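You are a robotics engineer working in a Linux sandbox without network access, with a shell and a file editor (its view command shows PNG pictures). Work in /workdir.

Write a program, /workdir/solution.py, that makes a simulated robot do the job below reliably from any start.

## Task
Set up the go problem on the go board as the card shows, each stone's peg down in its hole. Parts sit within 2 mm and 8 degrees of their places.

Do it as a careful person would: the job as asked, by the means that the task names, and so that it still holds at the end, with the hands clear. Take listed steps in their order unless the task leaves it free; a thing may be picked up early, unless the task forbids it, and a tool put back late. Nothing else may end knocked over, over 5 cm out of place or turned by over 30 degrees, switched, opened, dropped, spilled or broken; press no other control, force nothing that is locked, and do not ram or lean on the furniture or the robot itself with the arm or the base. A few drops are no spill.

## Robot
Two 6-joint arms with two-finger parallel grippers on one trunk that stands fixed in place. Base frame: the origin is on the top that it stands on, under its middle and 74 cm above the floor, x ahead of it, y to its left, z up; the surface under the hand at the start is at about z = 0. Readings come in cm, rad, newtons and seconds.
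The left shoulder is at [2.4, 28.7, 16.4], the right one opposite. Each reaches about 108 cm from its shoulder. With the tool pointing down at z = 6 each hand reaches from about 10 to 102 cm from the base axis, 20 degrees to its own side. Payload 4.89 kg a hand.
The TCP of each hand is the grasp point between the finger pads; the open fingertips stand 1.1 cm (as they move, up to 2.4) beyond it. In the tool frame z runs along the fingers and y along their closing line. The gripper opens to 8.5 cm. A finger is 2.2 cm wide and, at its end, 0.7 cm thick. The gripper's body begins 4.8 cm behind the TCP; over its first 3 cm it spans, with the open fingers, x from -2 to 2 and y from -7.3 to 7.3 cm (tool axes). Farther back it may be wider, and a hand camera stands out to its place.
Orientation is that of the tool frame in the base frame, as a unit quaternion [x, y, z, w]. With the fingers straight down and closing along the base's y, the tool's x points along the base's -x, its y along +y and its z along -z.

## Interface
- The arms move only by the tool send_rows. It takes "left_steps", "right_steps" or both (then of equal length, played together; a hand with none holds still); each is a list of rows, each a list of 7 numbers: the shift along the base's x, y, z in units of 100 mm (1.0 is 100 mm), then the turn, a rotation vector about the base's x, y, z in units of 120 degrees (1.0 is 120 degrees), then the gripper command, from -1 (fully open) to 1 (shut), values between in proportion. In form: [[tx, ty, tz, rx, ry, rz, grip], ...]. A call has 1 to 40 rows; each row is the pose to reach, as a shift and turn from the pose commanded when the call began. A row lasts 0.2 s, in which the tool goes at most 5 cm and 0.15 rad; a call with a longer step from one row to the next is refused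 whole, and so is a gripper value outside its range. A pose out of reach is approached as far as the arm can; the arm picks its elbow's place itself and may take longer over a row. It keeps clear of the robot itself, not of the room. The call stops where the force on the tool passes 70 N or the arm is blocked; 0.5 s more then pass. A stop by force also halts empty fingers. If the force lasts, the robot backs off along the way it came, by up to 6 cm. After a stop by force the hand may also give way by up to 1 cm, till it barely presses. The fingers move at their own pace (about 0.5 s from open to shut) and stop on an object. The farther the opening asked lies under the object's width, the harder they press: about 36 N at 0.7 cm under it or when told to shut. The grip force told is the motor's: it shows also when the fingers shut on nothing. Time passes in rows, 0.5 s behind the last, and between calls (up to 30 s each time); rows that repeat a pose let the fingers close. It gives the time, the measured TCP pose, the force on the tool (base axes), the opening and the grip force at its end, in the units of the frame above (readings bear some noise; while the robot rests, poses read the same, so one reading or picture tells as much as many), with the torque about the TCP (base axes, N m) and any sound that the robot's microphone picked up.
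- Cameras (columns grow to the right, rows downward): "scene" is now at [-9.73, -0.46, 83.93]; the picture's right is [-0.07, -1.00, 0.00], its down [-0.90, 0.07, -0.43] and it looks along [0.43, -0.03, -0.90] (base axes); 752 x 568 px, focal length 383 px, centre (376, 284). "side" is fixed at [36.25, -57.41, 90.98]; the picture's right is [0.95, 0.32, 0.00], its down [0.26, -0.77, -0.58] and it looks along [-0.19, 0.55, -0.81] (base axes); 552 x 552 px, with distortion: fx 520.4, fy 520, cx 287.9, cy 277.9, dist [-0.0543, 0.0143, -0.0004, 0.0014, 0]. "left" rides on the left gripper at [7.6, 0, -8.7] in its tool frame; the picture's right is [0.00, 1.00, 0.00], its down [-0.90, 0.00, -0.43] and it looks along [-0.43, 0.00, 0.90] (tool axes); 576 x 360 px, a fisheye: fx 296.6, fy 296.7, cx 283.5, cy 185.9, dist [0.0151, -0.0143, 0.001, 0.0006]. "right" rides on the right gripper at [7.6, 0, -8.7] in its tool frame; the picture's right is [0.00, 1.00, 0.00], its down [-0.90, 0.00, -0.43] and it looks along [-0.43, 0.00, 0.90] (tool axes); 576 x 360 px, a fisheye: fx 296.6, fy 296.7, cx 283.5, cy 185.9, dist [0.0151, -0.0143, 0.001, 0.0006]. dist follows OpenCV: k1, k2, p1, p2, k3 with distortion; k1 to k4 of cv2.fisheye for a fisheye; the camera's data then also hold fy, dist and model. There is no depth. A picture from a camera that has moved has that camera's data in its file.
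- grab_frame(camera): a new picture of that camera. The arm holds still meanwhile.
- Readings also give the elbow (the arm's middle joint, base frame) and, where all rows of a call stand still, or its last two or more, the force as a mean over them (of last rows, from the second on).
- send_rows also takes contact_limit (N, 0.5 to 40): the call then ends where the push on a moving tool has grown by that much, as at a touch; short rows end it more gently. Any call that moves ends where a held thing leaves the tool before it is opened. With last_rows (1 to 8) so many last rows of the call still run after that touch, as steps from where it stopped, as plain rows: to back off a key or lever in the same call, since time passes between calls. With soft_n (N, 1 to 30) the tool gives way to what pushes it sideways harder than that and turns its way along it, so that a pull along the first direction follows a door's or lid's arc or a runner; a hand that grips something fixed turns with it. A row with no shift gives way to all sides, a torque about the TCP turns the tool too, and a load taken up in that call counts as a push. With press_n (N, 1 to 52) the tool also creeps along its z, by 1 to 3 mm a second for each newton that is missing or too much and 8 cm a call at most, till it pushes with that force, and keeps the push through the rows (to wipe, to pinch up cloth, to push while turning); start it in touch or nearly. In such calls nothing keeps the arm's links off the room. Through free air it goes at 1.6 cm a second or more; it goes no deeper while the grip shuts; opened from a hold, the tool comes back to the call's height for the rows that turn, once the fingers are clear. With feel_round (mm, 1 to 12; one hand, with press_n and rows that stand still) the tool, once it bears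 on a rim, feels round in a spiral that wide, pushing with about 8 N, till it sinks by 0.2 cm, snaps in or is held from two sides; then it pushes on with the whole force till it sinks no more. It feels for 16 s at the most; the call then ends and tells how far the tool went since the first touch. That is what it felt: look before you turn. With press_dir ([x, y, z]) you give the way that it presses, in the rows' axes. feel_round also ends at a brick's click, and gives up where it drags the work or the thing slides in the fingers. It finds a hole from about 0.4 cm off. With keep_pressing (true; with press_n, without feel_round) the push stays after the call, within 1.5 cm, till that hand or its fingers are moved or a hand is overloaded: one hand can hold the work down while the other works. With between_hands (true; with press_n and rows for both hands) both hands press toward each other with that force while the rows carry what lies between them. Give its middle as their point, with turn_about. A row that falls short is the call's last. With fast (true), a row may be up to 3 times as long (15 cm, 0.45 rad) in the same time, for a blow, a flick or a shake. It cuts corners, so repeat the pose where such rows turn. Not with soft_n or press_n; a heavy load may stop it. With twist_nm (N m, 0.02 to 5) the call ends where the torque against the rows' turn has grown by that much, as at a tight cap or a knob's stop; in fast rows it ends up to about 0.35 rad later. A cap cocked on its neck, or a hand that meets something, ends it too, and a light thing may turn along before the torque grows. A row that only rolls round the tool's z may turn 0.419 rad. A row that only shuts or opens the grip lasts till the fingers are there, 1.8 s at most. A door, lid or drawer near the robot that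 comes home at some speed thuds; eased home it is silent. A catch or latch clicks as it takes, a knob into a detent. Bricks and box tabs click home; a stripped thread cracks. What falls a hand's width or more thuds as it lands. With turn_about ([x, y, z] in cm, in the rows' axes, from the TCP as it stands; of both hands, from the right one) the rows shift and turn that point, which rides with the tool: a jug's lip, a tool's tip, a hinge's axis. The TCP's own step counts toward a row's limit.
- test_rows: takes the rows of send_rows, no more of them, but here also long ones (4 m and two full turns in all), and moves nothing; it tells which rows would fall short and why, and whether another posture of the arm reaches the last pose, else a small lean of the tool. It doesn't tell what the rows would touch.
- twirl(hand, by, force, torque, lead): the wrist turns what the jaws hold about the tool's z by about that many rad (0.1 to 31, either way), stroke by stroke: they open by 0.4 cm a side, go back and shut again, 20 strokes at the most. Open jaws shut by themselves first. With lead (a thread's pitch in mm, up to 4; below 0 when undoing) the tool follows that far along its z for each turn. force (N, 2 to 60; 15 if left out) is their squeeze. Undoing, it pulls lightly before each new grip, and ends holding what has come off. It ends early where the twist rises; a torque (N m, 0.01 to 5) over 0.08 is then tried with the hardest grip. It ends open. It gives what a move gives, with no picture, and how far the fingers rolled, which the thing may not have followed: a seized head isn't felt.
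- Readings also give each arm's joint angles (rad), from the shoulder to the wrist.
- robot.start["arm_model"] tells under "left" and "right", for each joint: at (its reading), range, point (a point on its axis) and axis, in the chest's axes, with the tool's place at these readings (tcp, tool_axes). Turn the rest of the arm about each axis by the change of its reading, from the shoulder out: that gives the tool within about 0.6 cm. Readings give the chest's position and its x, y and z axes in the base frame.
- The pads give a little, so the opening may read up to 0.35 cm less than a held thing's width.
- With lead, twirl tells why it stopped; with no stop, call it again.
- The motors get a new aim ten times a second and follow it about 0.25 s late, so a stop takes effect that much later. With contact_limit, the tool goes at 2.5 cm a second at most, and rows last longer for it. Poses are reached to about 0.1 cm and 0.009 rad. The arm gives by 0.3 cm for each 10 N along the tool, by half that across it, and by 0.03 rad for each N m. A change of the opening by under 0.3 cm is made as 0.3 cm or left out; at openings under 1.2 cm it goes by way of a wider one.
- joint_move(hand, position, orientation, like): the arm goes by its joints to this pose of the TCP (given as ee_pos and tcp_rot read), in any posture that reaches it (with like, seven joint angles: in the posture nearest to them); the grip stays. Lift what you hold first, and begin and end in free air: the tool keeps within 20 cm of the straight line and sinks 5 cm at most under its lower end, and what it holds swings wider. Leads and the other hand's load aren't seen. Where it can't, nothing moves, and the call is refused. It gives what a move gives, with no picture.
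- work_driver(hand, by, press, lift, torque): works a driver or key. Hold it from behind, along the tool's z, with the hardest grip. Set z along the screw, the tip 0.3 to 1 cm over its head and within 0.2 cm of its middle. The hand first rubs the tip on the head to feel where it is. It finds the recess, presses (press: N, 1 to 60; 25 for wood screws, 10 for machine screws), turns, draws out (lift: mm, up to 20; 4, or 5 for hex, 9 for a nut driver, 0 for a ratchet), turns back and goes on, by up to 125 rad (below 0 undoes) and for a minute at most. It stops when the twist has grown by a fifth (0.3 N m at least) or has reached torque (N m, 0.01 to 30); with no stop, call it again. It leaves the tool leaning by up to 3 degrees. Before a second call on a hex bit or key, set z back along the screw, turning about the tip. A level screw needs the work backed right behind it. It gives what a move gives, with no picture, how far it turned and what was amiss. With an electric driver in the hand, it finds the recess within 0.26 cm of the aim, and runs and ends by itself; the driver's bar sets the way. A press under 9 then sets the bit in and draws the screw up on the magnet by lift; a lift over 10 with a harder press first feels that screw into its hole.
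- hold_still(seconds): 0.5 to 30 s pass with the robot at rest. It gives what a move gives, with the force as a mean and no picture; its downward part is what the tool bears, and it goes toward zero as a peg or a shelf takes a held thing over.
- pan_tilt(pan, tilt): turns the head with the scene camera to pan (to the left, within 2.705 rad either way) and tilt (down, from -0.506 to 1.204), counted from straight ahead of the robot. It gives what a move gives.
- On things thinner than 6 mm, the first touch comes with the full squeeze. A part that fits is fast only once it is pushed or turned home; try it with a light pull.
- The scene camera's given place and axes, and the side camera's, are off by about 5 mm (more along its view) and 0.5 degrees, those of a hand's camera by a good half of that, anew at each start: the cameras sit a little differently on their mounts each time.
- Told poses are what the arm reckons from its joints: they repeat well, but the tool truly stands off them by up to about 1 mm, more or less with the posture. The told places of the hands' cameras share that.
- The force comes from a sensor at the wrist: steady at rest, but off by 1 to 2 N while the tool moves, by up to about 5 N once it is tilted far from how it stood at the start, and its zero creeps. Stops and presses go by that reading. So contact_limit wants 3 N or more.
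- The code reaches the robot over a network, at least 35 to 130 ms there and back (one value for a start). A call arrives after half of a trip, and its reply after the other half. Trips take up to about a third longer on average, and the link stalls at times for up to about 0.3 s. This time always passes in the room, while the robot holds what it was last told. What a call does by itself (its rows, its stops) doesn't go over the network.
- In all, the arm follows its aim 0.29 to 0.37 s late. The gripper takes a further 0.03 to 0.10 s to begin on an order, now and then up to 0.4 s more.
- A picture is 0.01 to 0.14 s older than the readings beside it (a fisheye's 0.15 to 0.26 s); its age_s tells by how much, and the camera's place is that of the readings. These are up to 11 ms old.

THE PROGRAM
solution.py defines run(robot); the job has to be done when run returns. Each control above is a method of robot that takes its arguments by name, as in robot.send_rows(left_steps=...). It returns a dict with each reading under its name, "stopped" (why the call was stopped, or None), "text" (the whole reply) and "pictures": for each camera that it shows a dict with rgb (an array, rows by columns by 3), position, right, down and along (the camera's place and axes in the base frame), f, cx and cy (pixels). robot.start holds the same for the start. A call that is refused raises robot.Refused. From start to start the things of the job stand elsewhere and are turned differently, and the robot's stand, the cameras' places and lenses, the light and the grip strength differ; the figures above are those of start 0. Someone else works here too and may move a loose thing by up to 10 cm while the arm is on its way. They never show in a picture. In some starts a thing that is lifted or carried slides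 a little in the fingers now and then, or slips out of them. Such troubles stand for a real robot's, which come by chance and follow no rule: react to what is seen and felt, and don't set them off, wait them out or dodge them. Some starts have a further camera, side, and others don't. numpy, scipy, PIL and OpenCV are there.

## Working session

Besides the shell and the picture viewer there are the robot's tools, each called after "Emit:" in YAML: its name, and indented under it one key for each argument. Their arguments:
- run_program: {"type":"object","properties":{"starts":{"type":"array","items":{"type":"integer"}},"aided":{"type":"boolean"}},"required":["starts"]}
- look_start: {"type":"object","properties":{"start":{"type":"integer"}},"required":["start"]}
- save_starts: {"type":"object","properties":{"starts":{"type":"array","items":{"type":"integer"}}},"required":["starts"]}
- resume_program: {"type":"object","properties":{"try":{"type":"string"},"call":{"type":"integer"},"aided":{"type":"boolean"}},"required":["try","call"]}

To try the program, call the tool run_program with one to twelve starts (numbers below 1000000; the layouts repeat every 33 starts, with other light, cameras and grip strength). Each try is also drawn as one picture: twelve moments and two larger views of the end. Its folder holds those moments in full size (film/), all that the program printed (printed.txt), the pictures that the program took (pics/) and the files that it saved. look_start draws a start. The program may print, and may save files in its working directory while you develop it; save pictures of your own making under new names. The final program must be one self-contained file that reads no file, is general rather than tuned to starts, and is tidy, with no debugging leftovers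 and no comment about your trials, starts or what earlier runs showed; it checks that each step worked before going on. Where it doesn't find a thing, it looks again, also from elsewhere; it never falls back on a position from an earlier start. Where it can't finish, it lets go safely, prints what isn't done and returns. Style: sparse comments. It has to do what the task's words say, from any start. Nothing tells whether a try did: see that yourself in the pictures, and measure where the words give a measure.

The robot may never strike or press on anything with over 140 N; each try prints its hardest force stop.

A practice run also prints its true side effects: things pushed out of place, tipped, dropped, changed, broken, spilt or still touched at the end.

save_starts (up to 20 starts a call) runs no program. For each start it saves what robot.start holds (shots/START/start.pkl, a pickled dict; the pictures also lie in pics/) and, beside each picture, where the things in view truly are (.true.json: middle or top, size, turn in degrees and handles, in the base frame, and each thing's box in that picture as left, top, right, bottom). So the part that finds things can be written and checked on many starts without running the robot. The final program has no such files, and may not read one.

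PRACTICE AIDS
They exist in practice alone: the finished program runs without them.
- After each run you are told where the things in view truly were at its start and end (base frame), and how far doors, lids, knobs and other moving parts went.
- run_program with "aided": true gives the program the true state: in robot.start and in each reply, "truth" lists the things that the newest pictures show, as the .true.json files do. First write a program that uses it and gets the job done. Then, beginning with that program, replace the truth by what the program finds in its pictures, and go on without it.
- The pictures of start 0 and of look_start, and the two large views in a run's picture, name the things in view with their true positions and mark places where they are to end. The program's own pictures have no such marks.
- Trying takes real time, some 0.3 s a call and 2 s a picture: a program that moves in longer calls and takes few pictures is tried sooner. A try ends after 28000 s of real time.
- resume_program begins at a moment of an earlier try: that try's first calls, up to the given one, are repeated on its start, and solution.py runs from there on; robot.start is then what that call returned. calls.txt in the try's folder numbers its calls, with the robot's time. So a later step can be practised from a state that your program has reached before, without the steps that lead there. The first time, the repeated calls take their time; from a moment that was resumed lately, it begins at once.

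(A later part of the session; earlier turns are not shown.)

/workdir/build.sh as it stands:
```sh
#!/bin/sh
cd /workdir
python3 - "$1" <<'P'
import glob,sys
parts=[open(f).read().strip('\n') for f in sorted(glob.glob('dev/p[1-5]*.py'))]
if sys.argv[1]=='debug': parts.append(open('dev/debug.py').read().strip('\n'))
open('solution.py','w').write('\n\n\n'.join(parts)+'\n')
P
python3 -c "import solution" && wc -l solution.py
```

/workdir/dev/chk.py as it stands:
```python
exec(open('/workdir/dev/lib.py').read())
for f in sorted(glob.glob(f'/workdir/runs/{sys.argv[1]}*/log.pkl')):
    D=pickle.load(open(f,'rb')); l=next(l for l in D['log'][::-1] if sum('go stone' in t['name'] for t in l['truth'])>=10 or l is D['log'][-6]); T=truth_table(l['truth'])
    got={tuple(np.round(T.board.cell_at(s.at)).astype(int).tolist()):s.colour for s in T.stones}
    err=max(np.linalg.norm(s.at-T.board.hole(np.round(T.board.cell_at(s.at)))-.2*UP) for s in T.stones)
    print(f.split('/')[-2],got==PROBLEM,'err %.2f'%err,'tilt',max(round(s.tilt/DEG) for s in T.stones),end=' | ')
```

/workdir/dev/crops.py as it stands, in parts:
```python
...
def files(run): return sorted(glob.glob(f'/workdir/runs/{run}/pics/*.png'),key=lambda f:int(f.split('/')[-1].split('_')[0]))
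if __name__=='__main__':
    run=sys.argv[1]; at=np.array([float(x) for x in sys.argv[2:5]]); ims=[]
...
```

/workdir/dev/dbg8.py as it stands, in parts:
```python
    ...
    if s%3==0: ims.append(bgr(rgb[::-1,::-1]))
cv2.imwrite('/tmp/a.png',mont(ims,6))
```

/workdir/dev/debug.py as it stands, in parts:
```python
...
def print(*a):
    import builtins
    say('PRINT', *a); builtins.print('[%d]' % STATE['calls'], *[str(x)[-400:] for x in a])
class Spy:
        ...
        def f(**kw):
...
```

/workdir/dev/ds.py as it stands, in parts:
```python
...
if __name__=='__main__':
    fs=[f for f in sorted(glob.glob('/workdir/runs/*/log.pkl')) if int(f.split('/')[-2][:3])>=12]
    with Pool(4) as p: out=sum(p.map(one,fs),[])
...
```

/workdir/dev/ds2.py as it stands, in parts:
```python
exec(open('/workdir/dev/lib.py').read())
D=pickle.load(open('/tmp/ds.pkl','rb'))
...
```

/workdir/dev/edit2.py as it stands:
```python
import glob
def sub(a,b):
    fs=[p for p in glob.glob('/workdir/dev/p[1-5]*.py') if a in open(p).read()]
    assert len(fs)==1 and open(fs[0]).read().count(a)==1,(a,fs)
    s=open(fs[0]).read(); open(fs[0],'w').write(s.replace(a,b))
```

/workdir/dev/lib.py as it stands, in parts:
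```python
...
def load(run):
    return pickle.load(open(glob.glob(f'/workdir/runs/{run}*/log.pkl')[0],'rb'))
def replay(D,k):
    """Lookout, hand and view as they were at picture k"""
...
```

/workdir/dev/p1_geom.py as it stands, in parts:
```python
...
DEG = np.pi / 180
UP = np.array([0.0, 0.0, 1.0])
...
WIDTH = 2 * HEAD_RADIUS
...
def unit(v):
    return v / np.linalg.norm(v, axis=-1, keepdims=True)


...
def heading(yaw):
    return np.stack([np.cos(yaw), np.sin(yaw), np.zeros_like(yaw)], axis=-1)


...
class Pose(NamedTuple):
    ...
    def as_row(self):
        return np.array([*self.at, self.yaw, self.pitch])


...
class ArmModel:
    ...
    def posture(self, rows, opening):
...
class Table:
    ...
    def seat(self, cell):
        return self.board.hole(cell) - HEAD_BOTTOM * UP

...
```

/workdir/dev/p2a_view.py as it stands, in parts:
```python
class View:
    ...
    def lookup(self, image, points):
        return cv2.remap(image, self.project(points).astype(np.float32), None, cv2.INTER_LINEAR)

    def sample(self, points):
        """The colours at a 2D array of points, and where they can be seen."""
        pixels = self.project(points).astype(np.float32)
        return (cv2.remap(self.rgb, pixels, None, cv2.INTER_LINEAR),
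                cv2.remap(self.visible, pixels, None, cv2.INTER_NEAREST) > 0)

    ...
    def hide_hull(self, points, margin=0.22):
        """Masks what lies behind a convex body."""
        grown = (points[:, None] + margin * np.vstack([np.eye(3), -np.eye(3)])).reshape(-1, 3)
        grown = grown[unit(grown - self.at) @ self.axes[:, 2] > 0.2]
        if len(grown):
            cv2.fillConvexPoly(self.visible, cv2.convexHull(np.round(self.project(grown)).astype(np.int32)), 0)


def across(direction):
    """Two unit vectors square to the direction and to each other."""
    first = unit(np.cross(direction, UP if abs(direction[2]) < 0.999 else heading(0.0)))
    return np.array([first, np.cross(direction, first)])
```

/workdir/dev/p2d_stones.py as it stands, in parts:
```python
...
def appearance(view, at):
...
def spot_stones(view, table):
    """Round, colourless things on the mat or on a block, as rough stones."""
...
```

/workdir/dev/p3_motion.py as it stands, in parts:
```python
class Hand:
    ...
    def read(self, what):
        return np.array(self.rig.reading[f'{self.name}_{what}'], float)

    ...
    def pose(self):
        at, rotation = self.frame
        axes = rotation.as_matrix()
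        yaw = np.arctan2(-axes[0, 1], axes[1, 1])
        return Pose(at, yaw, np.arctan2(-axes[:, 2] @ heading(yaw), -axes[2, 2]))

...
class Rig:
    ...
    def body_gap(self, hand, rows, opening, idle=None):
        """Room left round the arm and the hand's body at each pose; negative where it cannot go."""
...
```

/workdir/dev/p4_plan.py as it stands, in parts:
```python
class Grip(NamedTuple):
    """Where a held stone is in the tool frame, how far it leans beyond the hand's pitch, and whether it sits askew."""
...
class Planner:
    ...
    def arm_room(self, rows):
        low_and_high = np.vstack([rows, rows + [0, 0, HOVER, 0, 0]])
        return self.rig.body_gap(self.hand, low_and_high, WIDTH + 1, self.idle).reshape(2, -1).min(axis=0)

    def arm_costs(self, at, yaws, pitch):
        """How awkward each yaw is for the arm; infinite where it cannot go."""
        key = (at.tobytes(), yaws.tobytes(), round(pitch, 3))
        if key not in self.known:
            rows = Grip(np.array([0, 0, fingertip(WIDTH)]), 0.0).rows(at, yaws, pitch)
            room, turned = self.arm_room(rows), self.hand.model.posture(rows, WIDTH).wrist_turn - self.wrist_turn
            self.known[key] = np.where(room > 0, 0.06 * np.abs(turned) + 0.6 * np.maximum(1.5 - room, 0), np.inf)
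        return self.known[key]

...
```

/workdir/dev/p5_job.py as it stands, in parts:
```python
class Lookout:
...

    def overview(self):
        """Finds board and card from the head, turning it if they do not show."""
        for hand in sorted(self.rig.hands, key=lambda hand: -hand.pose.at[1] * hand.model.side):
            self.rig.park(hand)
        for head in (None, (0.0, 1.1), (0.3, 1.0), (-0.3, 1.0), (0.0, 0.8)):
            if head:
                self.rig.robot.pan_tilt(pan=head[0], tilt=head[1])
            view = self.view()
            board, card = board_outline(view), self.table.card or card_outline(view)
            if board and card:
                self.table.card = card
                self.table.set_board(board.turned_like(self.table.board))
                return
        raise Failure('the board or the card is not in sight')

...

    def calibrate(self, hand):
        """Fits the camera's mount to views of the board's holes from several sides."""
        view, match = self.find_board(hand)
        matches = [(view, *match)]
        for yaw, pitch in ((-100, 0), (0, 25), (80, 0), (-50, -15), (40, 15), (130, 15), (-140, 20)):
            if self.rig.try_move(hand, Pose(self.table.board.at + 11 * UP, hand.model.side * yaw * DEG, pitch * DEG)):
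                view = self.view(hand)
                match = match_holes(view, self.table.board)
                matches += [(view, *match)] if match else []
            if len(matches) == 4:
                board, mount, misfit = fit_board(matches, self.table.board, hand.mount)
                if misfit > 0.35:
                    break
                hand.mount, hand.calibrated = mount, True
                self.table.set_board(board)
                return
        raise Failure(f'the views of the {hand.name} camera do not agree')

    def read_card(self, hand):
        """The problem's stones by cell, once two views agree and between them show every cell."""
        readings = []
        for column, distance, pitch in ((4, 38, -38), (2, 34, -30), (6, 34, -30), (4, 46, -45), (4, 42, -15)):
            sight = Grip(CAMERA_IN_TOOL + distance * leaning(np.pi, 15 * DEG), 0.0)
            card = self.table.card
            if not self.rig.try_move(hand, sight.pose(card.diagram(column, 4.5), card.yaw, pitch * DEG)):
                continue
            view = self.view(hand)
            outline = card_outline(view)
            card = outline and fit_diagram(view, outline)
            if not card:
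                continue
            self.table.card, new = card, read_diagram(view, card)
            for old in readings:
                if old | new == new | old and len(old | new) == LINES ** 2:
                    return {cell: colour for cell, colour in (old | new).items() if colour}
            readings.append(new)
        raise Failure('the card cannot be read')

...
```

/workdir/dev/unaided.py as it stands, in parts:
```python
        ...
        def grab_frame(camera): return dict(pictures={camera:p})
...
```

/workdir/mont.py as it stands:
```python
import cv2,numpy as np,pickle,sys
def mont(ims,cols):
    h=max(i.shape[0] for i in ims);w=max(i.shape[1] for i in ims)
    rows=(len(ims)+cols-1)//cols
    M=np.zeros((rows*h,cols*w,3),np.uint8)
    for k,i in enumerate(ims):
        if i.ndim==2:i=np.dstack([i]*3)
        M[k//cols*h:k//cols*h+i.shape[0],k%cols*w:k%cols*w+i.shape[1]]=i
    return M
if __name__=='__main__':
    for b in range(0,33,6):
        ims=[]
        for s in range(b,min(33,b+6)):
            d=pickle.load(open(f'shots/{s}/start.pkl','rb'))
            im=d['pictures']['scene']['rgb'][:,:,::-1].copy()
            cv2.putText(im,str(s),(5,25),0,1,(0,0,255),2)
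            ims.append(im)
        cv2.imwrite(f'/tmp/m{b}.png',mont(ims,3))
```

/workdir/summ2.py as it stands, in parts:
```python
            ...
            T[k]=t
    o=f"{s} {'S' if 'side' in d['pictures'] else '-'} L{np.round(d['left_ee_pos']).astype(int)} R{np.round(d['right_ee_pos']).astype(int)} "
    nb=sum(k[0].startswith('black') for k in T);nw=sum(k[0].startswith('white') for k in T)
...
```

Emit:
run_program:
  starts: [2048,2218,2252,2286,2358,2184]
  aided: true

```text
start 2048: the program ran to its end; ended at 519 s after 396 calls; force stops 0; side effects: none; picture: runs/021_start2048/film.png
truly, at the start (base frame, cm): go board middle [32.4, 4.8, 1.4], turned -94.0 degrees; black go stone middle [30.0, 44.4, 1.1], turned 46.0 degrees; black go stone middle [15.8, 33.7, 1.1], turned -47.0 degrees; black go stone middle [38.6, 29.7, 1.1], turned 122.0 degrees; black go stone middle [30.2, 22.5, 1.1], turned 82.0 degrees; black go stone middle [32.5, 33.7, 1.1], turned 175.0 degrees; white go stone middle [33.4, -27.9, 1.1], turned 35.0 degrees; white go stone middle [19.1, -30.9, 1.1], turned 151.0 degrees; white go stone middle [35.2, -16.3, 1.1], turned -160.0 degrees; white go stone middle [14.1, -7.8, 1.1], turned -103.0 degrees; white go stone middle [16.7, -25.3, 1.1], turned 18.0 degrees; go problem card middle [59.8, 13.5, 13.3], turned -90.0 degrees; stone rack middle [24.6, 31.7, 1.2], turned -95.0 degrees
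truly, at the end (base frame, cm): go board middle [32.4, 4.8, 1.4], turned -94.0 degrees; black go stone middle [30.1, 13.4, 3.0], turned -38.0 degrees; black go stone middle [24.0, 5.3, 3.0], turned -4.0 degrees; black go stone middle [24.4, 10.9, 3.0], turned 84.0 degrees; black go stone middle [26.9, 7.9, 3.0], turned 104.0 degrees; black go stone middle [24.5, 13.7, 3.0], turned 85.0 degrees; white go stone middle [35.7, 12.9, 3.0], turned 133.0 degrees; white go stone middle [23.6, -0.3, 3.0], turned -153.0 degrees; white go stone middle [29.8, 7.8, 3.0], turned -15.0 degrees; white go stone middle [26.8, 5.2, 3.0], turned -170.0 degrees; white go stone middle [30.0, 10.5, 3.0], turned 10.0 degrees
[79] Trying again: the fingers did not get the stone by its rim.
[396] All 10 stones are in their holes.
[396] calls 396 pics 91 real 1559 cpu 69

start 2218: the program ran to its end; ended at 573 s after 459 calls; force stops 0; side effects: none; picture: runs/021_start2218/film.png
truly, at the start (base frame, cm): go board middle [33.4, 0.0, 1.4], turned -90.0 degrees; black go stone middle [16.2, 3.9, 1.1], turned 101.0 degrees; black go stone middle [21.2, 36.8, 1.1], turned 31.0 degrees; black go stone middle [14.6, 33.6, 1.1], turned -32.0 degrees; black go stone middle [27.4, 22.7, 1.1], turned 148.0 degrees; black go stone middle [39.9, 39.5, 1.1], turned -22.0 degrees; white go stone middle [30.1, -16.7, 1.1], turned -26.0 degrees; white go stone middle [37.5, -23.1, 1.1], turned 78.0 degrees; white go stone middle [28.8, -38.8, 1.1], turned -48.0 degrees; white go stone middle [16.0, -33.7, 1.1], turned 66.0 degrees; white go stone middle [32.2, -33.4, 1.1], turned 68.0 degrees; go problem card middle [59.7, -2.3, 13.3], turned -91.0 degrees; stone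 rack middle [33.8, 31.1, 1.2], turned -95.0 degrees; stone rack middle [25.5, -26.0, 1.2], turned -90.0 degrees
truly, at the end (base frame, cm): go board middle [33.4, 0.0, 1.4], turned -90.0 degrees; black go stone middle [30.6, 8.4, 3.0], turned -176.0 degrees; black go stone middle [25.0, 5.6, 3.0], turned -21.0 degrees; black go stone middle [27.8, 2.8, 3.0], turned 5.0 degrees; black go stone middle [25.0, 0.0, 3.0], turned 154.0 degrees; black go stone middle [25.0, 8.4, 3.0], turned -61.0 degrees; white go stone middle [25.0, -5.6, 3.0], turned -56.0 degrees; white go stone middle [30.6, 5.6, 3.0], turned 117.0 degrees; white go stone middle [36.2, 8.4, 3.0], turned -84.0 degrees; white go stone middle [27.8, 0.0, 3.0], turned 109.0 degrees; white go stone middle [30.6, 2.8, 3.0], turned 167.0 degrees
[326] Trying again: the stone is no longer there.
[375] Trying again: the fingers did not get the stone by its rim.
[459] All 10 stones are in their holes.
[459] calls 459 pics 103 real 1734 cpu 68

start 2252: the program ran to its end; ended at 416 s after 317 calls; force stops 0; side effects: none; picture: runs/021_start2252/film.png
truly, at the start (base frame, cm): go board middle [26.3, -4.5, 1.4], turned -91.0 degrees; black go stone middle [26.3, 31.2, 1.1], turned -82.0 degrees; black go stone middle [28.7, 27.3, 1.1], turned -109.0 degrees; black go stone middle [11.4, 15.9, 1.1], turned -46.0 degrees; black go stone middle [12.7, 21.0, 1.1], turned -24.0 degrees; black go stone middle [19.5, 33.9, 1.1], turned -12.0 degrees; white go stone middle [8.5, -18.8, 1.1], turned 150.0 degrees; white go stone middle [8.9, -9.3, 1.1], turned -88.0 degrees; white go stone middle [29.4, -31.9, 1.1], turned 119.0 degrees; white go stone middle [28.9, -39.0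, 1.1], turned -75.0 degrees; white go stone middle [30.4, -25.8, 1.1], turned 27.0 degrees; go problem card middle [52.9, -2.8, 13.3], turned -87.0 degrees; stone rack middle [20.5, 21.0, 1.2], turned -90.0 degrees
truly, at the end (base frame, cm): go board middle [26.3, -4.5, 1.4], turned -91.0 degrees; black go stone middle [18.0, 1.2, 3.0], turned -76.0 degrees; black go stone middle [20.8, -1.6, 3.0], turned -124.0 degrees; black go stone middle [23.6, 3.9, 3.0], turned 7.0 degrees; black go stone middle [17.9, -4.4, 3.0], turned 163.0 degrees; black go stone middle [18.0, 4.0, 3.0], turned -70.0 degrees; white go stone middle [20.7, -4.4, 3.0], turned -180.0 degrees; white go stone middle [29.3, 3.8, 3.0], turned -111.0 degrees; white go stone middle [17.8, -9.9, 3.0], turned -153.0 degrees; white go stone middle [23.6, -1.6, 3.0], turned -12.0 degrees; white go stone middle [23.6, 1.2, 3.0], turned 72.0 degrees
[317] All 10 stones are in their holes.
[317] calls 317 pics 74 real 1277 cpu 48

start 2286: the program ran to its end; ended at 474 s after 361 calls; force stops 0; side effects: none; picture: runs/021_start2286/film.png
truly, at the start (base frame, cm): go board middle [35.1, -5.0, 1.4], turned -90.0 degrees; black go stone middle [19.7, 14.1, 1.1], turned -92.0 degrees; black go stone middle [16.9, 30.7, 1.1], turned -110.0 degrees; black go stone middle [16.2, 8.7, 1.1], turned 9.0 degrees; black go stone middle [30.6, 25.8, 0.8], turned -106.0 degrees; black go stone middle [32.5, 29.6, 1.1], turned 150.0 degrees; white go stone middle [14.2, 1.3, 1.1], turned 149.0 degrees; white go stone middle [14.0, -13.9, 1.1], turned 173.0 degrees; white go stone middle [14.7, -33.8, 1.1], turned -56.0 degrees; white go stone middle [15.9, -27.7, 1.1],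 turned 32.0 degrees; white go stone middle [33.8, -25.1, 1.1], turned 30.0 degrees; go problem card middle [60.6, -6.7, 13.3], turned -90.0 degrees; stone rack middle [24.5, 23.2, 1.2], turned -84.0 degrees; stone rack middle [25.5, -31.0, 1.2], turned -90.0 degrees
truly, at the end (base frame, cm): go board middle [35.1, -5.0, 1.4], turned -90.0 degrees; black go stone middle [26.6, 0.5, 3.0], turned -61.0 degrees; black go stone middle [29.4, -2.2, 3.0], turned -89.0 degrees; black go stone middle [32.2, 3.4, 3.0], turned 24.0 degrees; black go stone middle [26.7, -5.0, 3.0], turned -136.0 degrees; black go stone middle [26.6, 3.3, 3.0], turned 136.0 degrees; white go stone middle [37.8, 3.5, 3.0], turned 157.0 degrees; white go stone middle [26.7, -10.7, 3.0], turned 165.0 degrees; white go stone middle [29.5, -5.0, 3.0], turned 5.0 degrees; white go stone middle [32.3, -2.2, 3.0], turned -111.0 degrees; white go stone middle [32.2, 0.6, 3.0], turned 126.0 degrees
[361] All 10 stones are in their holes.
[361] calls 361 pics 78 real 1422 cpu 61

start 2358: the program ran to its end; ended at 493 s after 382 calls; force stops 0; side effects: none; picture: runs/021_start2358/film.png
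truly, at the start (base frame, cm): go board middle [33.4, 4.5, 1.4], turned -89.0 degrees; black go stone middle [37.6, 22.7, 1.1], turned -123.0 degrees; black go stone middle [33.8, 29.1, 1.1], turned 71.0 degrees; black go stone middle [36.8, 33.0, 1.1], turned 14.0 degrees; black go stone middle [25.7, 21.2, 1.0], turned 10.0 degrees; black go stone middle [13.0, 20.0, 1.1], turned -121.0 degrees; white go stone middle [30.3, -10.4, 0.8], turned 6.0 degrees; white go stone middle [18.2, -14.0, 1.1], turned 45.0 degrees; white go stone middle [14.4, -25.4, 1.1], turned -143.0 degrees; white go stone middle [15.1, -5.8, 1.1], turned 114.0 degrees; white go stone middle [36.2, -14.9, 1.1], turned -173.0 degrees; go problem card middle [59.3, 2.5, 13.3], turned -90.0 degrees; stone rack middle [24.1, 34.9, 1.2], turned -77.0 degrees
truly, at the end (base frame, cm): go board middle [33.4, 4.5, 1.4], turned -89.0 degrees; black go stone middle [24.9, 10.0, 3.0], turned -168.0 degrees; black go stone middle [27.8, 7.2, 3.0], turned 56.0 degrees; black go stone middle [24.8, 12.7, 3.0], turned 14.0 degrees; black go stone middle [30.5, 12.8, 3.0], turned -122.0 degrees; black go stone middle [25.0, 4.4, 3.0], turned 150.0 degrees; white go stone middle [25.1, -1.2, 3.0], turned 161.0 degrees; white go stone middle [30.6, 7.2, 3.0], turned 76.0 degrees; white go stone middle [27.7, 4.4, 3.0], turned -168.0 degrees; white go stone middle [36.1, 12.9, 3.0], turned 105.0 degrees; white go stone middle [30.5, 10.1, 3.0], turned -144.0 degrees
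[382] All 10 stones are in their holes.
[382] calls 382 pics 89 real 1475 cpu 68

start 2184: the program ran to its end; ended at 674 s after 532 calls; force stops 0; side effects: none; picture: runs/021_start2184/film.png
truly, at the start (base frame, cm): go board middle [32.4, 5.7, 1.4], turned 83.0 degrees; black go stone middle [22.7, 45.1, 1.1], turned -58.0 degrees; black go stone middle [32.2, 33.6, 1.1], turned 9.0 degrees; black go stone middle [36.3, 36.9, 1.1], turned -164.0 degrees; black go stone middle [39.3, 25.7, 1.1], turned -43.0 degrees; black go stone middle [14.9, 32.6, 1.1], turned -59.0 degrees; white go stone middle [27.3, -33.4, 1.1], turned -88.0 degrees; white go stone middle [20.5, -34.1, 1.1], turned 58.0 degrees; white go stone middle [31.4, -14.5, 0.8], turned -172.0 degrees; white go stone middle [17.5, -14.8, 1.1], turned 97.0 degrees; white go stone middle [32.4, -21.7, 1.1], turned -172.0 degrees; go problem card middle [60.3, 6.1, 13.3], turned -89.0 degrees
truly, at the end (base frame, cm): go board middle [32.4, 5.7, 1.4], turned 83.0 degrees; black go stone middle [39.6, -3.7, 3.0], turned -134.0 degrees; black go stone middle [37.6, 2.2, 3.0], turned -4.0 degrees; black go stone middle [34.1, -3.0, 3.0], turned 131.0 degrees; black go stone middle [40.7, 4.6, 3.0], turned -124.0 degrees; black go stone middle [40.0, -0.9, 3.0], turned -83.0 degrees; white go stone middle [28.6, -2.3, 3.0], turned -140.0 degrees; white go stone middle [37.9, 5.0, 3.0], turned 91.0 degrees; white go stone middle [34.4, -0.2, 3.0], turned -41.0 degrees; white go stone middle [41.4, 10.2, 3.0], turned 129.0 degrees; white go stone middle [34.8, 2.6, 3.0], turned -178.0 degrees
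[107] Trying again: there is no way for the left hand.
[148] Trying again: the stone is no longer there.
[224] Trying again: the stone slipped out.
[254] Trying again: the stone slipped out.
[470] Trying again: the stone is no longer there.
[488] Trying again: the stone is no longer there.
[506] Trying again: the stone is no longer there.
[524] Trying again: the stone is no longer there.
[532] All 10 stones are in their holes.
[532] calls 532 pics 130 real 1887 cpu 101
```

```bash
cd /workdir && ./build.sh && python3 dev/chk.py 021; echo; echo == 2048; grep -B7 -A7 "did not get" runs/021_start2048/events.txt | cut -c1-170; echo == 2218; grep -B8 -A7 "did not get" runs/021_start2218/events.txt | cut -c1-170; echo == 2184; grep -B5 -A2 -E "no way|slipped" runs/021_start2184/events.txt | cut -c1-170;  grep -B1 -E "no longer" runs/021_start2184/events.txt runs/021_start2218/events.txt | cut -c14-170
```

```text
1776 solution.py
021_start2048 True err 0.14 tilt 0 | 021_start2184 True err 0.12 tilt 0 | 021_start2218 True err 0.00 tilt 0 | 021_start2252 True err 0.07 tilt 0 | 021_start2286 True err 0.14 tilt 0 | 021_start2358 True err 0.10 tilt 0 | 
== 2048
     white [ 19.02 -30.92   1.1 ] t0 y0 cellNone n3
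     white [ 33.22 -27.96   1.1 ] t0 y0 cellNone n2
     white [14.16 -7.82  1.1 ] t0 y0 cellNone n2
[64/19] measure right white [ 35.32 -16.26   1.1 ] t0 y0 cellNone
[70/21]   fits 0:0.79 49:0.57 180:0.44 90:0.42
[70/21]   is white [ 35.25 -16.36   1.3 ] t0 y0 cellNone 2 truth white [35.2, -16.3, 1.1] t0
[70/21]   plan c0.3 right idle25 y101 p0 off[0.   0.   1.99] h1.0 o3.2 -> (1, 5) y131 p0 o3.2 s0.15 0s
[79/22] PRINT Trying again: the fingers did not get the stone by its rim.
[88/24] measure left black [30.11 44.24  1.1 ] t0 y0 cellNone
[94/26]   fits 0:0.63 49:0.53 180:0.43 90:0.43
[98/27]   fits 0:0.64 49:0.45 90:0.38 180:0.37
[98/27]   is black [30.02 44.36  1.3 ] t0 y0 cellNone 3 truth black [30.0, 44.4, 1.1] t0
[98/27]   plan c0.8 left idle25 y-63 p7 off[0.   0.   2.19] h0.8 o3.2 -> (1, 3) y213 p7 o3.2 s0.08 1s
[106/28]   picked at [30.02 44.36  1.3 ] op 2.09
[109/29]   held [30.16 13.31  7.51] truth black [30.2, 13.3, 7.3] t1 op 2.09
== 2218
[352/81]   held [27.87  0.05  7.66] truth white [27.8, 0.0, 7.5] t1 op 2.08
[354/81]   peck [-0.03 -0.04  0.63] F [-1.7   1.09 -0.3 ]
[355/81]   peck [ 0.   -0.02  0.4 ] F [-2.    1.19 -0.2 ]
[358/82]   left white [27.89  0.06  3.17] t0 y0 cell(4, 2) truth white [27.8, 0.0, 3.0] t0
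[360/82] measure left black [27.28 22.79  1.1 ] t0 y0 cellNone
[366/84]   fits 0:0.51 49:0.36 180:0.33 90:0.28
[366/84]   is black [27.5  22.78  1.3 ] t0 y0 cellNone 2 truth black [27.4, 22.7, 1.1] t0
[366/84]   plan c0.7 left idle25 y52 p0 off[0.   0.   1.99] h1.0 o3.2 -> (4, 1) y7 p0 o3.2 s0.15 0s
[375/85] PRINT Trying again: the fingers did not get the stone by its rim.
[384/88] measure left black [36.13 20.11  1.1 ] t0 y0 cellNone
[390/90]   fits 90:0.35 49:0.25 0:0.21 180:0.17
[393/91]   fits 90:0.38 49:0.25 180:0.19 0:0.19
[393/91]   is black [36.03 20.05  1.05] t90 y340 cellNone 3 truth black [35.8, 20.1, 1.1] t90
[393/91]   plan c4.6 left idle25 y330 p28 off[0.   0.   2.19] h1.0 o2.7 -> 49 y210 p-13 o3.2 s0.00 2s
[402/92]   picked at [36.05 20.05  1.05] op 2.16
[407/93]   touched [0.02 0.01 0.06] [0.2 0.4 0.9]
== 2184
[96/26]   fits 0:0.44 49:0.39 180:0.30 90:0.26
[99/27]   fits 0:0.46 49:0.32 90:0.28 180:0.26
[99/27]   is black [39.37 25.67  1.3 ] t0 y0 cellNone 3 truth black [39.3, 25.7, 1.1] t0
[99/27]   plan c0.3 left idle25 y165 p0 off[0.   0.   1.99] h1.0 o3.2 -> (1, 3) y127 p0 o3.2 s0.15 0s
[107/28]   picked at [39.35 25.67  1.3 ] op 2.09
[107/28] PRINT Trying again: there is no way for the left hand.
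[113/30]   other place False black [42.  28.   1.3] t0 y0 cellNone
[120/31] measure left black [36.36 37.09  1.1 ] t0 y0 cellNone
--
[215/54]   fits 49:0.65 0:0.55 90:0.47 180:0.42
[215/54]   is white [ 31.58 -14.55   1.  ] t49 y340 cellNone 4 truth white [31.4, -14.5, 0.8] t49
[215/54]   plan c7.4 right idle25 y360 p7 off[0.75 0.   1.99] h1.0 o3.2 -> 49 y150 p7 o3.2 s0.00 10s
[223/55]   STOP stopped in row 4 (right hand): the held thing left the tool; the commanded pose is now the measured one {}
[223/55]   FOLLOW stopped in row 4 (right hand): the held thing left the tool; right [ 32.56 -14.72   8.54  -0.01   0.12] [ 32.58 -14.65   8.51  -0.01   0.12]
[224/55] PRINT Trying again: the stone slipped out.
[230/57] measure right white [ 35.13 -15.28   1.1 ] t0 y0 cellNone
[236/59]   fits 49:0.67 180:0.66 0:0.60 90:0.41
--
[243/61]   is white [ 35.21 -15.18   0.8 ] t180 y0 cellNone 4 truth white [35.2, -15.2, 1.1] t180
[243/61]   plan c6.5 right idle25 y105 p-35 off[0.   0.   2.36] h0.6 o3.2 -> 90 y277 p55 o3.2 s0.00 4s
[251/62]   picked at [ 35.23 -15.18   0.8 ] op 2.04
[253/62]   STOP stopped in row 19 (right hand): the held thing left the tool; the commanded pose is now the measured one {}
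[253/62]   FOLLOW stopped in row 19 (right hand): the held thing left the tool right [ 40.15 -31.4    7.39  -0.45   0.49] [ 42.25 -37.92   6.9   -1.44   0.96]
[254/62] PRINT Trying again: the stone slipped out.
[260/64] measure right white [ 32.46 -21.75   1.1 ] t0 y0 cellNone
[266/66]   fits 0:0.78 49:0.52 180:0.42 90:0.37
t2184/events.txt-[145/37] measure left white [26.17 20.87  1.1 ] t0 y0 cellNone
t2184/events.txt:[148/38] PRINT Trying again: the stone is no longer there.

t2184/events.txt-[467/109] measure left black [28.52 19.77  3.86] t0 y0 cellNone
t2184/events.txt:[470/110] PRINT Trying again: the stone is no longer there.
t2184/events.txt-[485/115] measure left black [26.41 20.41  3.89] t0 y0 cellNone
t2184/events.txt:[488/116] PRINT Trying again: the stone is no longer there.
t2184/events.txt-[503/121] measure left black [27.6  20.09  3.87] t0 y0 cellNone
t2184/events.txt:[506/122] PRINT Trying again: the stone is no longer there.
t2184/events.txt-[521/127] measure left black [29.12 20.28  3.94] t0 y0 cellNone
t2184/events.txt:[524/128] PRINT Trying again: the stone is no longer there.

t2218/events.txt-[323/74] measure left white [34.2   1.3   3.91] t0 y0 cellNone
t2218/events.txt:[326/75] PRINT Trying again: the stone is no longer there.
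```

```bash
cd /workdir && python3 - <<'E'
exec(open('/workdir/dev/lib.py').read())
for run,ks,at in (('021_start2048',range(20,24),(35.2,-16.3,1.1)),('021_start2218',range(83,88),(27.4,22.7,1.1))):
    D=load(run)
    for k in ks:
        l=D['log'][k]; print(run,k,l['tag'],[(t['centre'],t['tilt']) for t in l['truth'] if 'go stone' in t['name'] and np.linalg.norm(np.array(t['centre'])-at)<11 and t['centre'][2]<2])
E
grep -n -E "^(7[4-9]|80) " runs/021_start2048/calls.txt; sed -n '/^\[107\/28\]/,/^\[120/p' runs/021_start2184/events.txt | cut -c1-220 | head; cat > dev/fp.py <<'E'
exec(open('/workdir/dev/lib.py').read())
from multiprocessing import Pool
def one(f):
    cv2.setNumThreads(1)
    D=pickle.load(open(f,'rb')); out=[]; run=f.split('/')[-2]
    for k,l in enumerate(D['log']):
        if l['cam']=='scene' or not l['truth'] or l['tag'] in('read_card','calibrate','overview'): continue
        lo,h,v=replay(D,k); T=lo.table; v.hide_hull(T.card.face_points,0.6)
        P=np.array([t['centre'] for t in l['truth'] if 'go stone' in t['name']]).reshape(-1,3)
        for s in spot_stones(v,T):
            ray=unit(v.at-s.at); true=len(P) and np.linalg.norm(np.cross(P-s.at,ray),axis=1).min()<1.0
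            rays=heading(np.arange(24)*np.pi/12)[:,:2]@across(-ray)
            rgb,seen=v.sample(s.at+rays[:,None]*np.array([0.15,0.3,0.45,0.6,1.35,1.5,1.65,1.8])[:,None])
            im=None
            if not true:
                t=np.arange(-60,61)*0.07; im=v.lookup(v.picture['rgb'],s.at+np.stack(np.meshgrid(t,t),-1)@across(-ray))[:,:,::-1].copy()
            out.append(dict(run=run,k=k,true=bool(true),at=s.at,floor=s.floor,a=tuple(appearance(v,s.at)),rgb=rgb.astype(np.float16),seen=seen,im=im,e=ray[2],d=np.linalg.norm(v.at-s.at)))
    return out
if __name__=='__main__':
    fs=[f for f in sorted(glob.glob('/workdir/runs/*/log.pkl')) if int(f.split('/')[-2][:3])>=17]
    with Pool(2) as p: out=sum(p.map(one,fs,1),[])
    pickle.dump(out,open('/tmp/fp.pkl','wb')); bad=[o for o in out if not o['true']]; print(len(out),len(bad))
    ims=[]
    for o in bad[:96]:
        im=o['im'].copy(); cv2.putText(im,'%s/%d f%.0f'%(o['run'][9:],o['k'],o['floor']),(2,10),0,.36,(0,0,255),1); cv2.putText(im,'c%.2f t%.2f e%.2f'%(o['a'][0],o['a'][2],o['e']),(2,117),0,.34,(0,255,255),1); ims.append(im)
    cv2.imwrite('/tmp/a.png',mont(ims,12))
E
time python3 dev/fp.py
```

```text
021_start2048 20 measure [([35.2, -16.3, 1.1], 0)]
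021_start2048 21 pick [([35.2, -16.3, 1.1], 0)]
021_start2048 22 recover [([42.8, -20.8, 1.1], 180)]
021_start2048 23 look_over_board [([42.8, -20.8, 1.1], 180)]
021_start2218 83 measure [([27.4, 22.7, 1.1], 0)]
021_start2218 84 pick [([27.4, 22.7, 1.1], 0)]
021_start2218 85 recover [([35.8, 20.1, 1.1], 90)]
021_start2218 86 look_over_board [([35.8, 20.1, 1.1], 90)]
021_start2218 87 look_over_board [([35.8, 20.1, 1.1], 90)]
74:74 79.8 s grab_frame
75:75 81.2 s send_rows
76:76 83.4 s send_rows
77:77 84.5 s send_rows
78:78 85.6 s send_rows
79:79 87.2 s send_rows
80:80 87.3 s test_rows
[107/28]   picked at [39.35 25.67  1.3 ] op 2.09
[107/28] PRINT Trying again: there is no way for the left hand.
[113/30]   other place False black [42.  28.   1.3] t0 y0 cellNone
[120/31] measure left black [36.36 37.09  1.1 ] t0 y0 cellNone
5028 50
real	1m37.830s
user	3m3.871s
sys	0m2.115s
```

View /tmp/a.png

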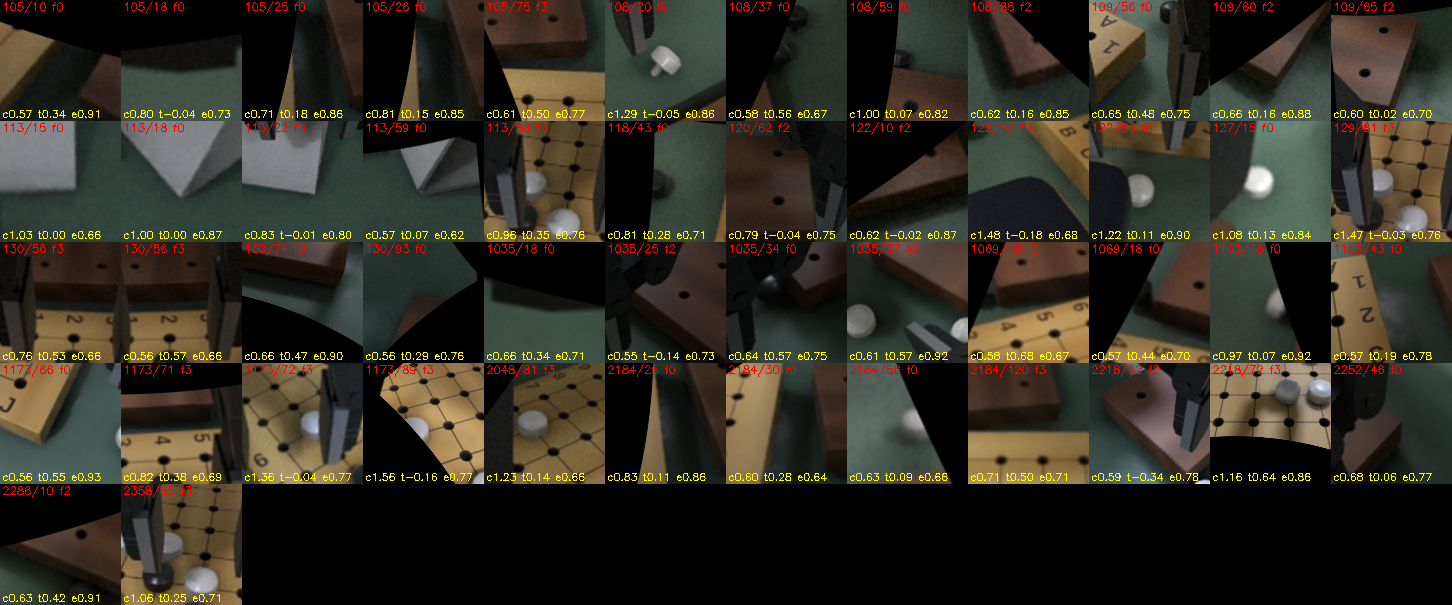

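```bash
cd /workdir && cat > solution.py <<'E'
def run(robot):
    for _ in range(2):
        r = robot.grab_frame(camera='right')
        print(robot.start['right_ee_pos'], robot.start['right_opening'],
              [(t['centre'], t['tilt']) for t in r['truth'] if 'white go' in t['name']])
        robot.hold_still(seconds=1.0)
E
```

```text
(no output)
```

Emit:
resume_program:
  try: "021_start2048"
  call: 75
  aided: true

```text
start 2048: the program ran to its end; ended at 84 s after 4 calls; force stops 0; side effects: none; picture: runs/022_start2048/film.png
truly, at the start (base frame, cm): go board middle [32.4, 4.8, 1.4], turned -94.0 degrees; black go stone middle [30.0, 44.4, 1.1], turned 46.0 degrees; black go stone middle [15.8, 33.7, 1.1], turned -47.0 degrees; black go stone middle [38.6, 29.7, 1.1], turned 122.0 degrees; black go stone middle [30.2, 22.5, 1.1], turned 82.0 degrees; black go stone middle [32.5, 33.7, 1.1], turned 175.0 degrees; white go stone middle [33.4, -27.9, 1.1], turned 35.0 degrees; white go stone middle [19.1, -30.9, 1.1], turned 151.0 degrees; white go stone middle [35.2, -16.3, 1.1], turned -160.0 degrees; white go stone middle [14.1, -7.8, 1.1], turned -103.0 degrees; white go stone middle [16.7, -25.3, 1.1], turned 18.0 degrees; go problem card middle [59.8, 13.5, 13.3], turned -90.0 degrees; stone rack middle [24.6, 31.7, 1.2], turned -95.0 degrees
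truly, at the end (base frame, cm): go board middle [32.4, 4.8, 1.4], turned -94.0 degrees; black go stone middle [30.0, 44.4, 1.1], turned 46.0 degrees; black go stone middle [15.8, 33.7, 1.1], turned -47.0 degrees; black go stone middle [38.6, 29.7, 1.1], turned 122.0 degrees; black go stone middle [30.2, 22.5, 1.1], turned 82.0 degrees; black go stone middle [32.5, 33.7, 1.1], turned 175.0 degrees; white go stone middle [33.4, -27.9, 1.1], turned 35.0 degrees; white go stone middle [19.1, -30.9, 1.1], turned 151.0 degrees; white go stone middle [42.8, -20.8, 1.1], turned -77.0 degrees; white go stone middle [14.1, -7.8, 1.1], turned -103.0 degrees; white go stone middle [16.7, -25.3, 1.1], turned 18.0 degrees; stone rack middle [25.5, -21.0, 1.2], turned -90.0 degrees; go problem card middle [59.8, 13.5, 13.3], turned -90.0 degrees
[35.22, -16.44, 6.34] 3.23 [([33.4, -27.9, 1.1], 0), ([19.1, -30.9, 1.1], 0), ([41.6, -20.1, 1.3], 119), ([14.1, -7.8, 1.1], 0), ([16.7, -25.3, 1.1], 0)]
[35.22, -16.44, 6.34] 3.23 [([33.4, -27.9, 1.1], 0), ([19.1, -30.9, 1.1], 0), ([42.8, -20.8, 1.1], 180), ([14.1, -7.8, 1.1], 0), ([16.7, -25.3, 1.1], 0)]
```

```bash
cd /workdir && ./build.sh && python3 - <<'E'
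import pickle,numpy as np
O=pickle.load(open('/tmp/fp.pkl','rb')); A=np.array([o['a'] for o in O]); t=np.array([o['true'] for o in O]); d=np.array([o['d'] for o in O])
for th in (.3,.35,.4,.45,.5): print(th,'true lost',(t&(A[:,2]>th)).sum(),'of',t.sum(),'(near',(t&(A[:,2]>th)&(d<25)).sum(),') false cut',(~t&(A[:,2]>th)).sum(),'of',(~t).sum())
E
grep -n "for _ in range(50)" -B4 -A30 solution.py | head -5; python3 - <<'E'
exec(open('/workdir/dev/lib.py').read())
D=load('021_start2184'); l=D['log'][27]; print(l['tag'],l['read']['left_ee_pos'])
lo,h,v=replay(D,27); rig=lo.rig; T=lo.table
print([ (s.colour,s.at) for s in T.stones]); print(T.card,T.board, rig.hands[1].pose, h.pose)
g=Grip(np.array([0,0,1.99]),0.); over=g.pose(T.seat((1,3))+4.5*UP,127*DEG,0.)
start=g.pose(np.array([39.35,25.67,6.5]),165*DEG,0.)
rows=np.array([start.as_row(),over.as_row()]); print(rig.body_gap(h,rows,2.1), h.model.posture(rows,2.1).wrist_turn, h.model.turn_limit)
E
```

```text
1776 solution.py
0.3 true lost 35 of 4978 (near 23 ) false cut 18 of 50
0.35 true lost 25 of 4978 (near 17 ) false cut 16 of 50
0.4 true lost 17 of 4978 (near 10 ) false cut 14 of 50
0.45 true lost 15 of 4978 (near 8 ) false cut 12 of 50
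0.5 true lost 13 of 4978 (near 7 ) false cut 9 of 50
1725-
1726-    def work(self):
1727-        self.prepare()
1728-        inspections = 0
1729:        for _ in range(50):
pick [39.35, 25.62, 8.84]
[('black', array([14.77, 32.35,  1.1 ])), ('black', array([39.37, 25.67,  1.3 ])), ('black', array([36.42, 37.11,  1.1 ])), ('black', array([32.32, 33.07,  1.1 ])), ('white', array([ 17.52, -14.85,   1.1 ])), ('white', array([ 32.07, -21.63,   1.1 ])), ('white', array([ 31.77, -14.4 ,   1.1 ])), ('white', array([ 20.26, -34.16,   1.1 ])), ('white', array([ 27.16, -33.56,   1.1 ])), ('black', array([39.66, -3.71,  3.19])), ('white', array([26.17, 20.87,  1.1 ]))]
Card(at=array([60.88,  6.25,  0.  ]), yaw=np.float64(-0.002181661564992912), size=(19.3, 42.0, 26.5)) Board(at=array([32.4 ,  5.69, -0.01]), yaw=np.float64(1.4434193445877368), size=(27.8, 27.8, 2.8)) Pose(at=array([ 44.28, -45.1 ,  44.02]), yaw=np.float64(-0.42931592012853703), pitch=np.float64(0.002806309922893927)) Pose(at=array([39.35, 25.62,  8.84]), yaw=np.float64(2.878734884381415), pitch=np.float64(-0.0007866170888763564))
[3.4 3.4] [2.97 2.97] 2.99433
```

```bash
cd /workdir && python3 - <<'E'
exec(open('dev/edit2.py').read())
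sub("""            room, turned = self.arm_room(rows), self.hand.model.posture(rows, WIDTH).wrist_turn - self.wrist_turn
            self.known[key] = np.where(room > 0, 0.06 * np.abs(turned) + 0.6 * np.maximum(1.5 - room, 0), np.inf)
""","""            room, wrist = self.arm_room(rows), self.hand.model.posture(rows, WIDTH).wrist_turn
            near_stop = np.maximum(np.abs(wrist) - self.hand.model.turn_limit + 0.3, 0)
            costs = 0.06 * np.abs(wrist - self.wrist_turn) + 1.5 * near_stop + 0.6 * np.maximum(1.5 - room, 0)
            self.known[key] = np.where(room > 0, costs, np.inf)
""")
sub("for _ in range(50):","for _ in range(70):")
E
./build.sh; awk 'length>120' solution.py; grep -cE "truth|pickle" solution.py; md5sum solution.py; python3 -c "print([s%33 for s in (3321,3355,3389,3425,3460,3494,3528,3562,3596,3599,3637,3690)])"
```

```text
1778 solution.py
0
6153729bbe14c61e83658e0a729ea5e2  solution.py
[21, 22, 23, 26, 28, 29, 30, 31, 32, 2, 7, 27]
```

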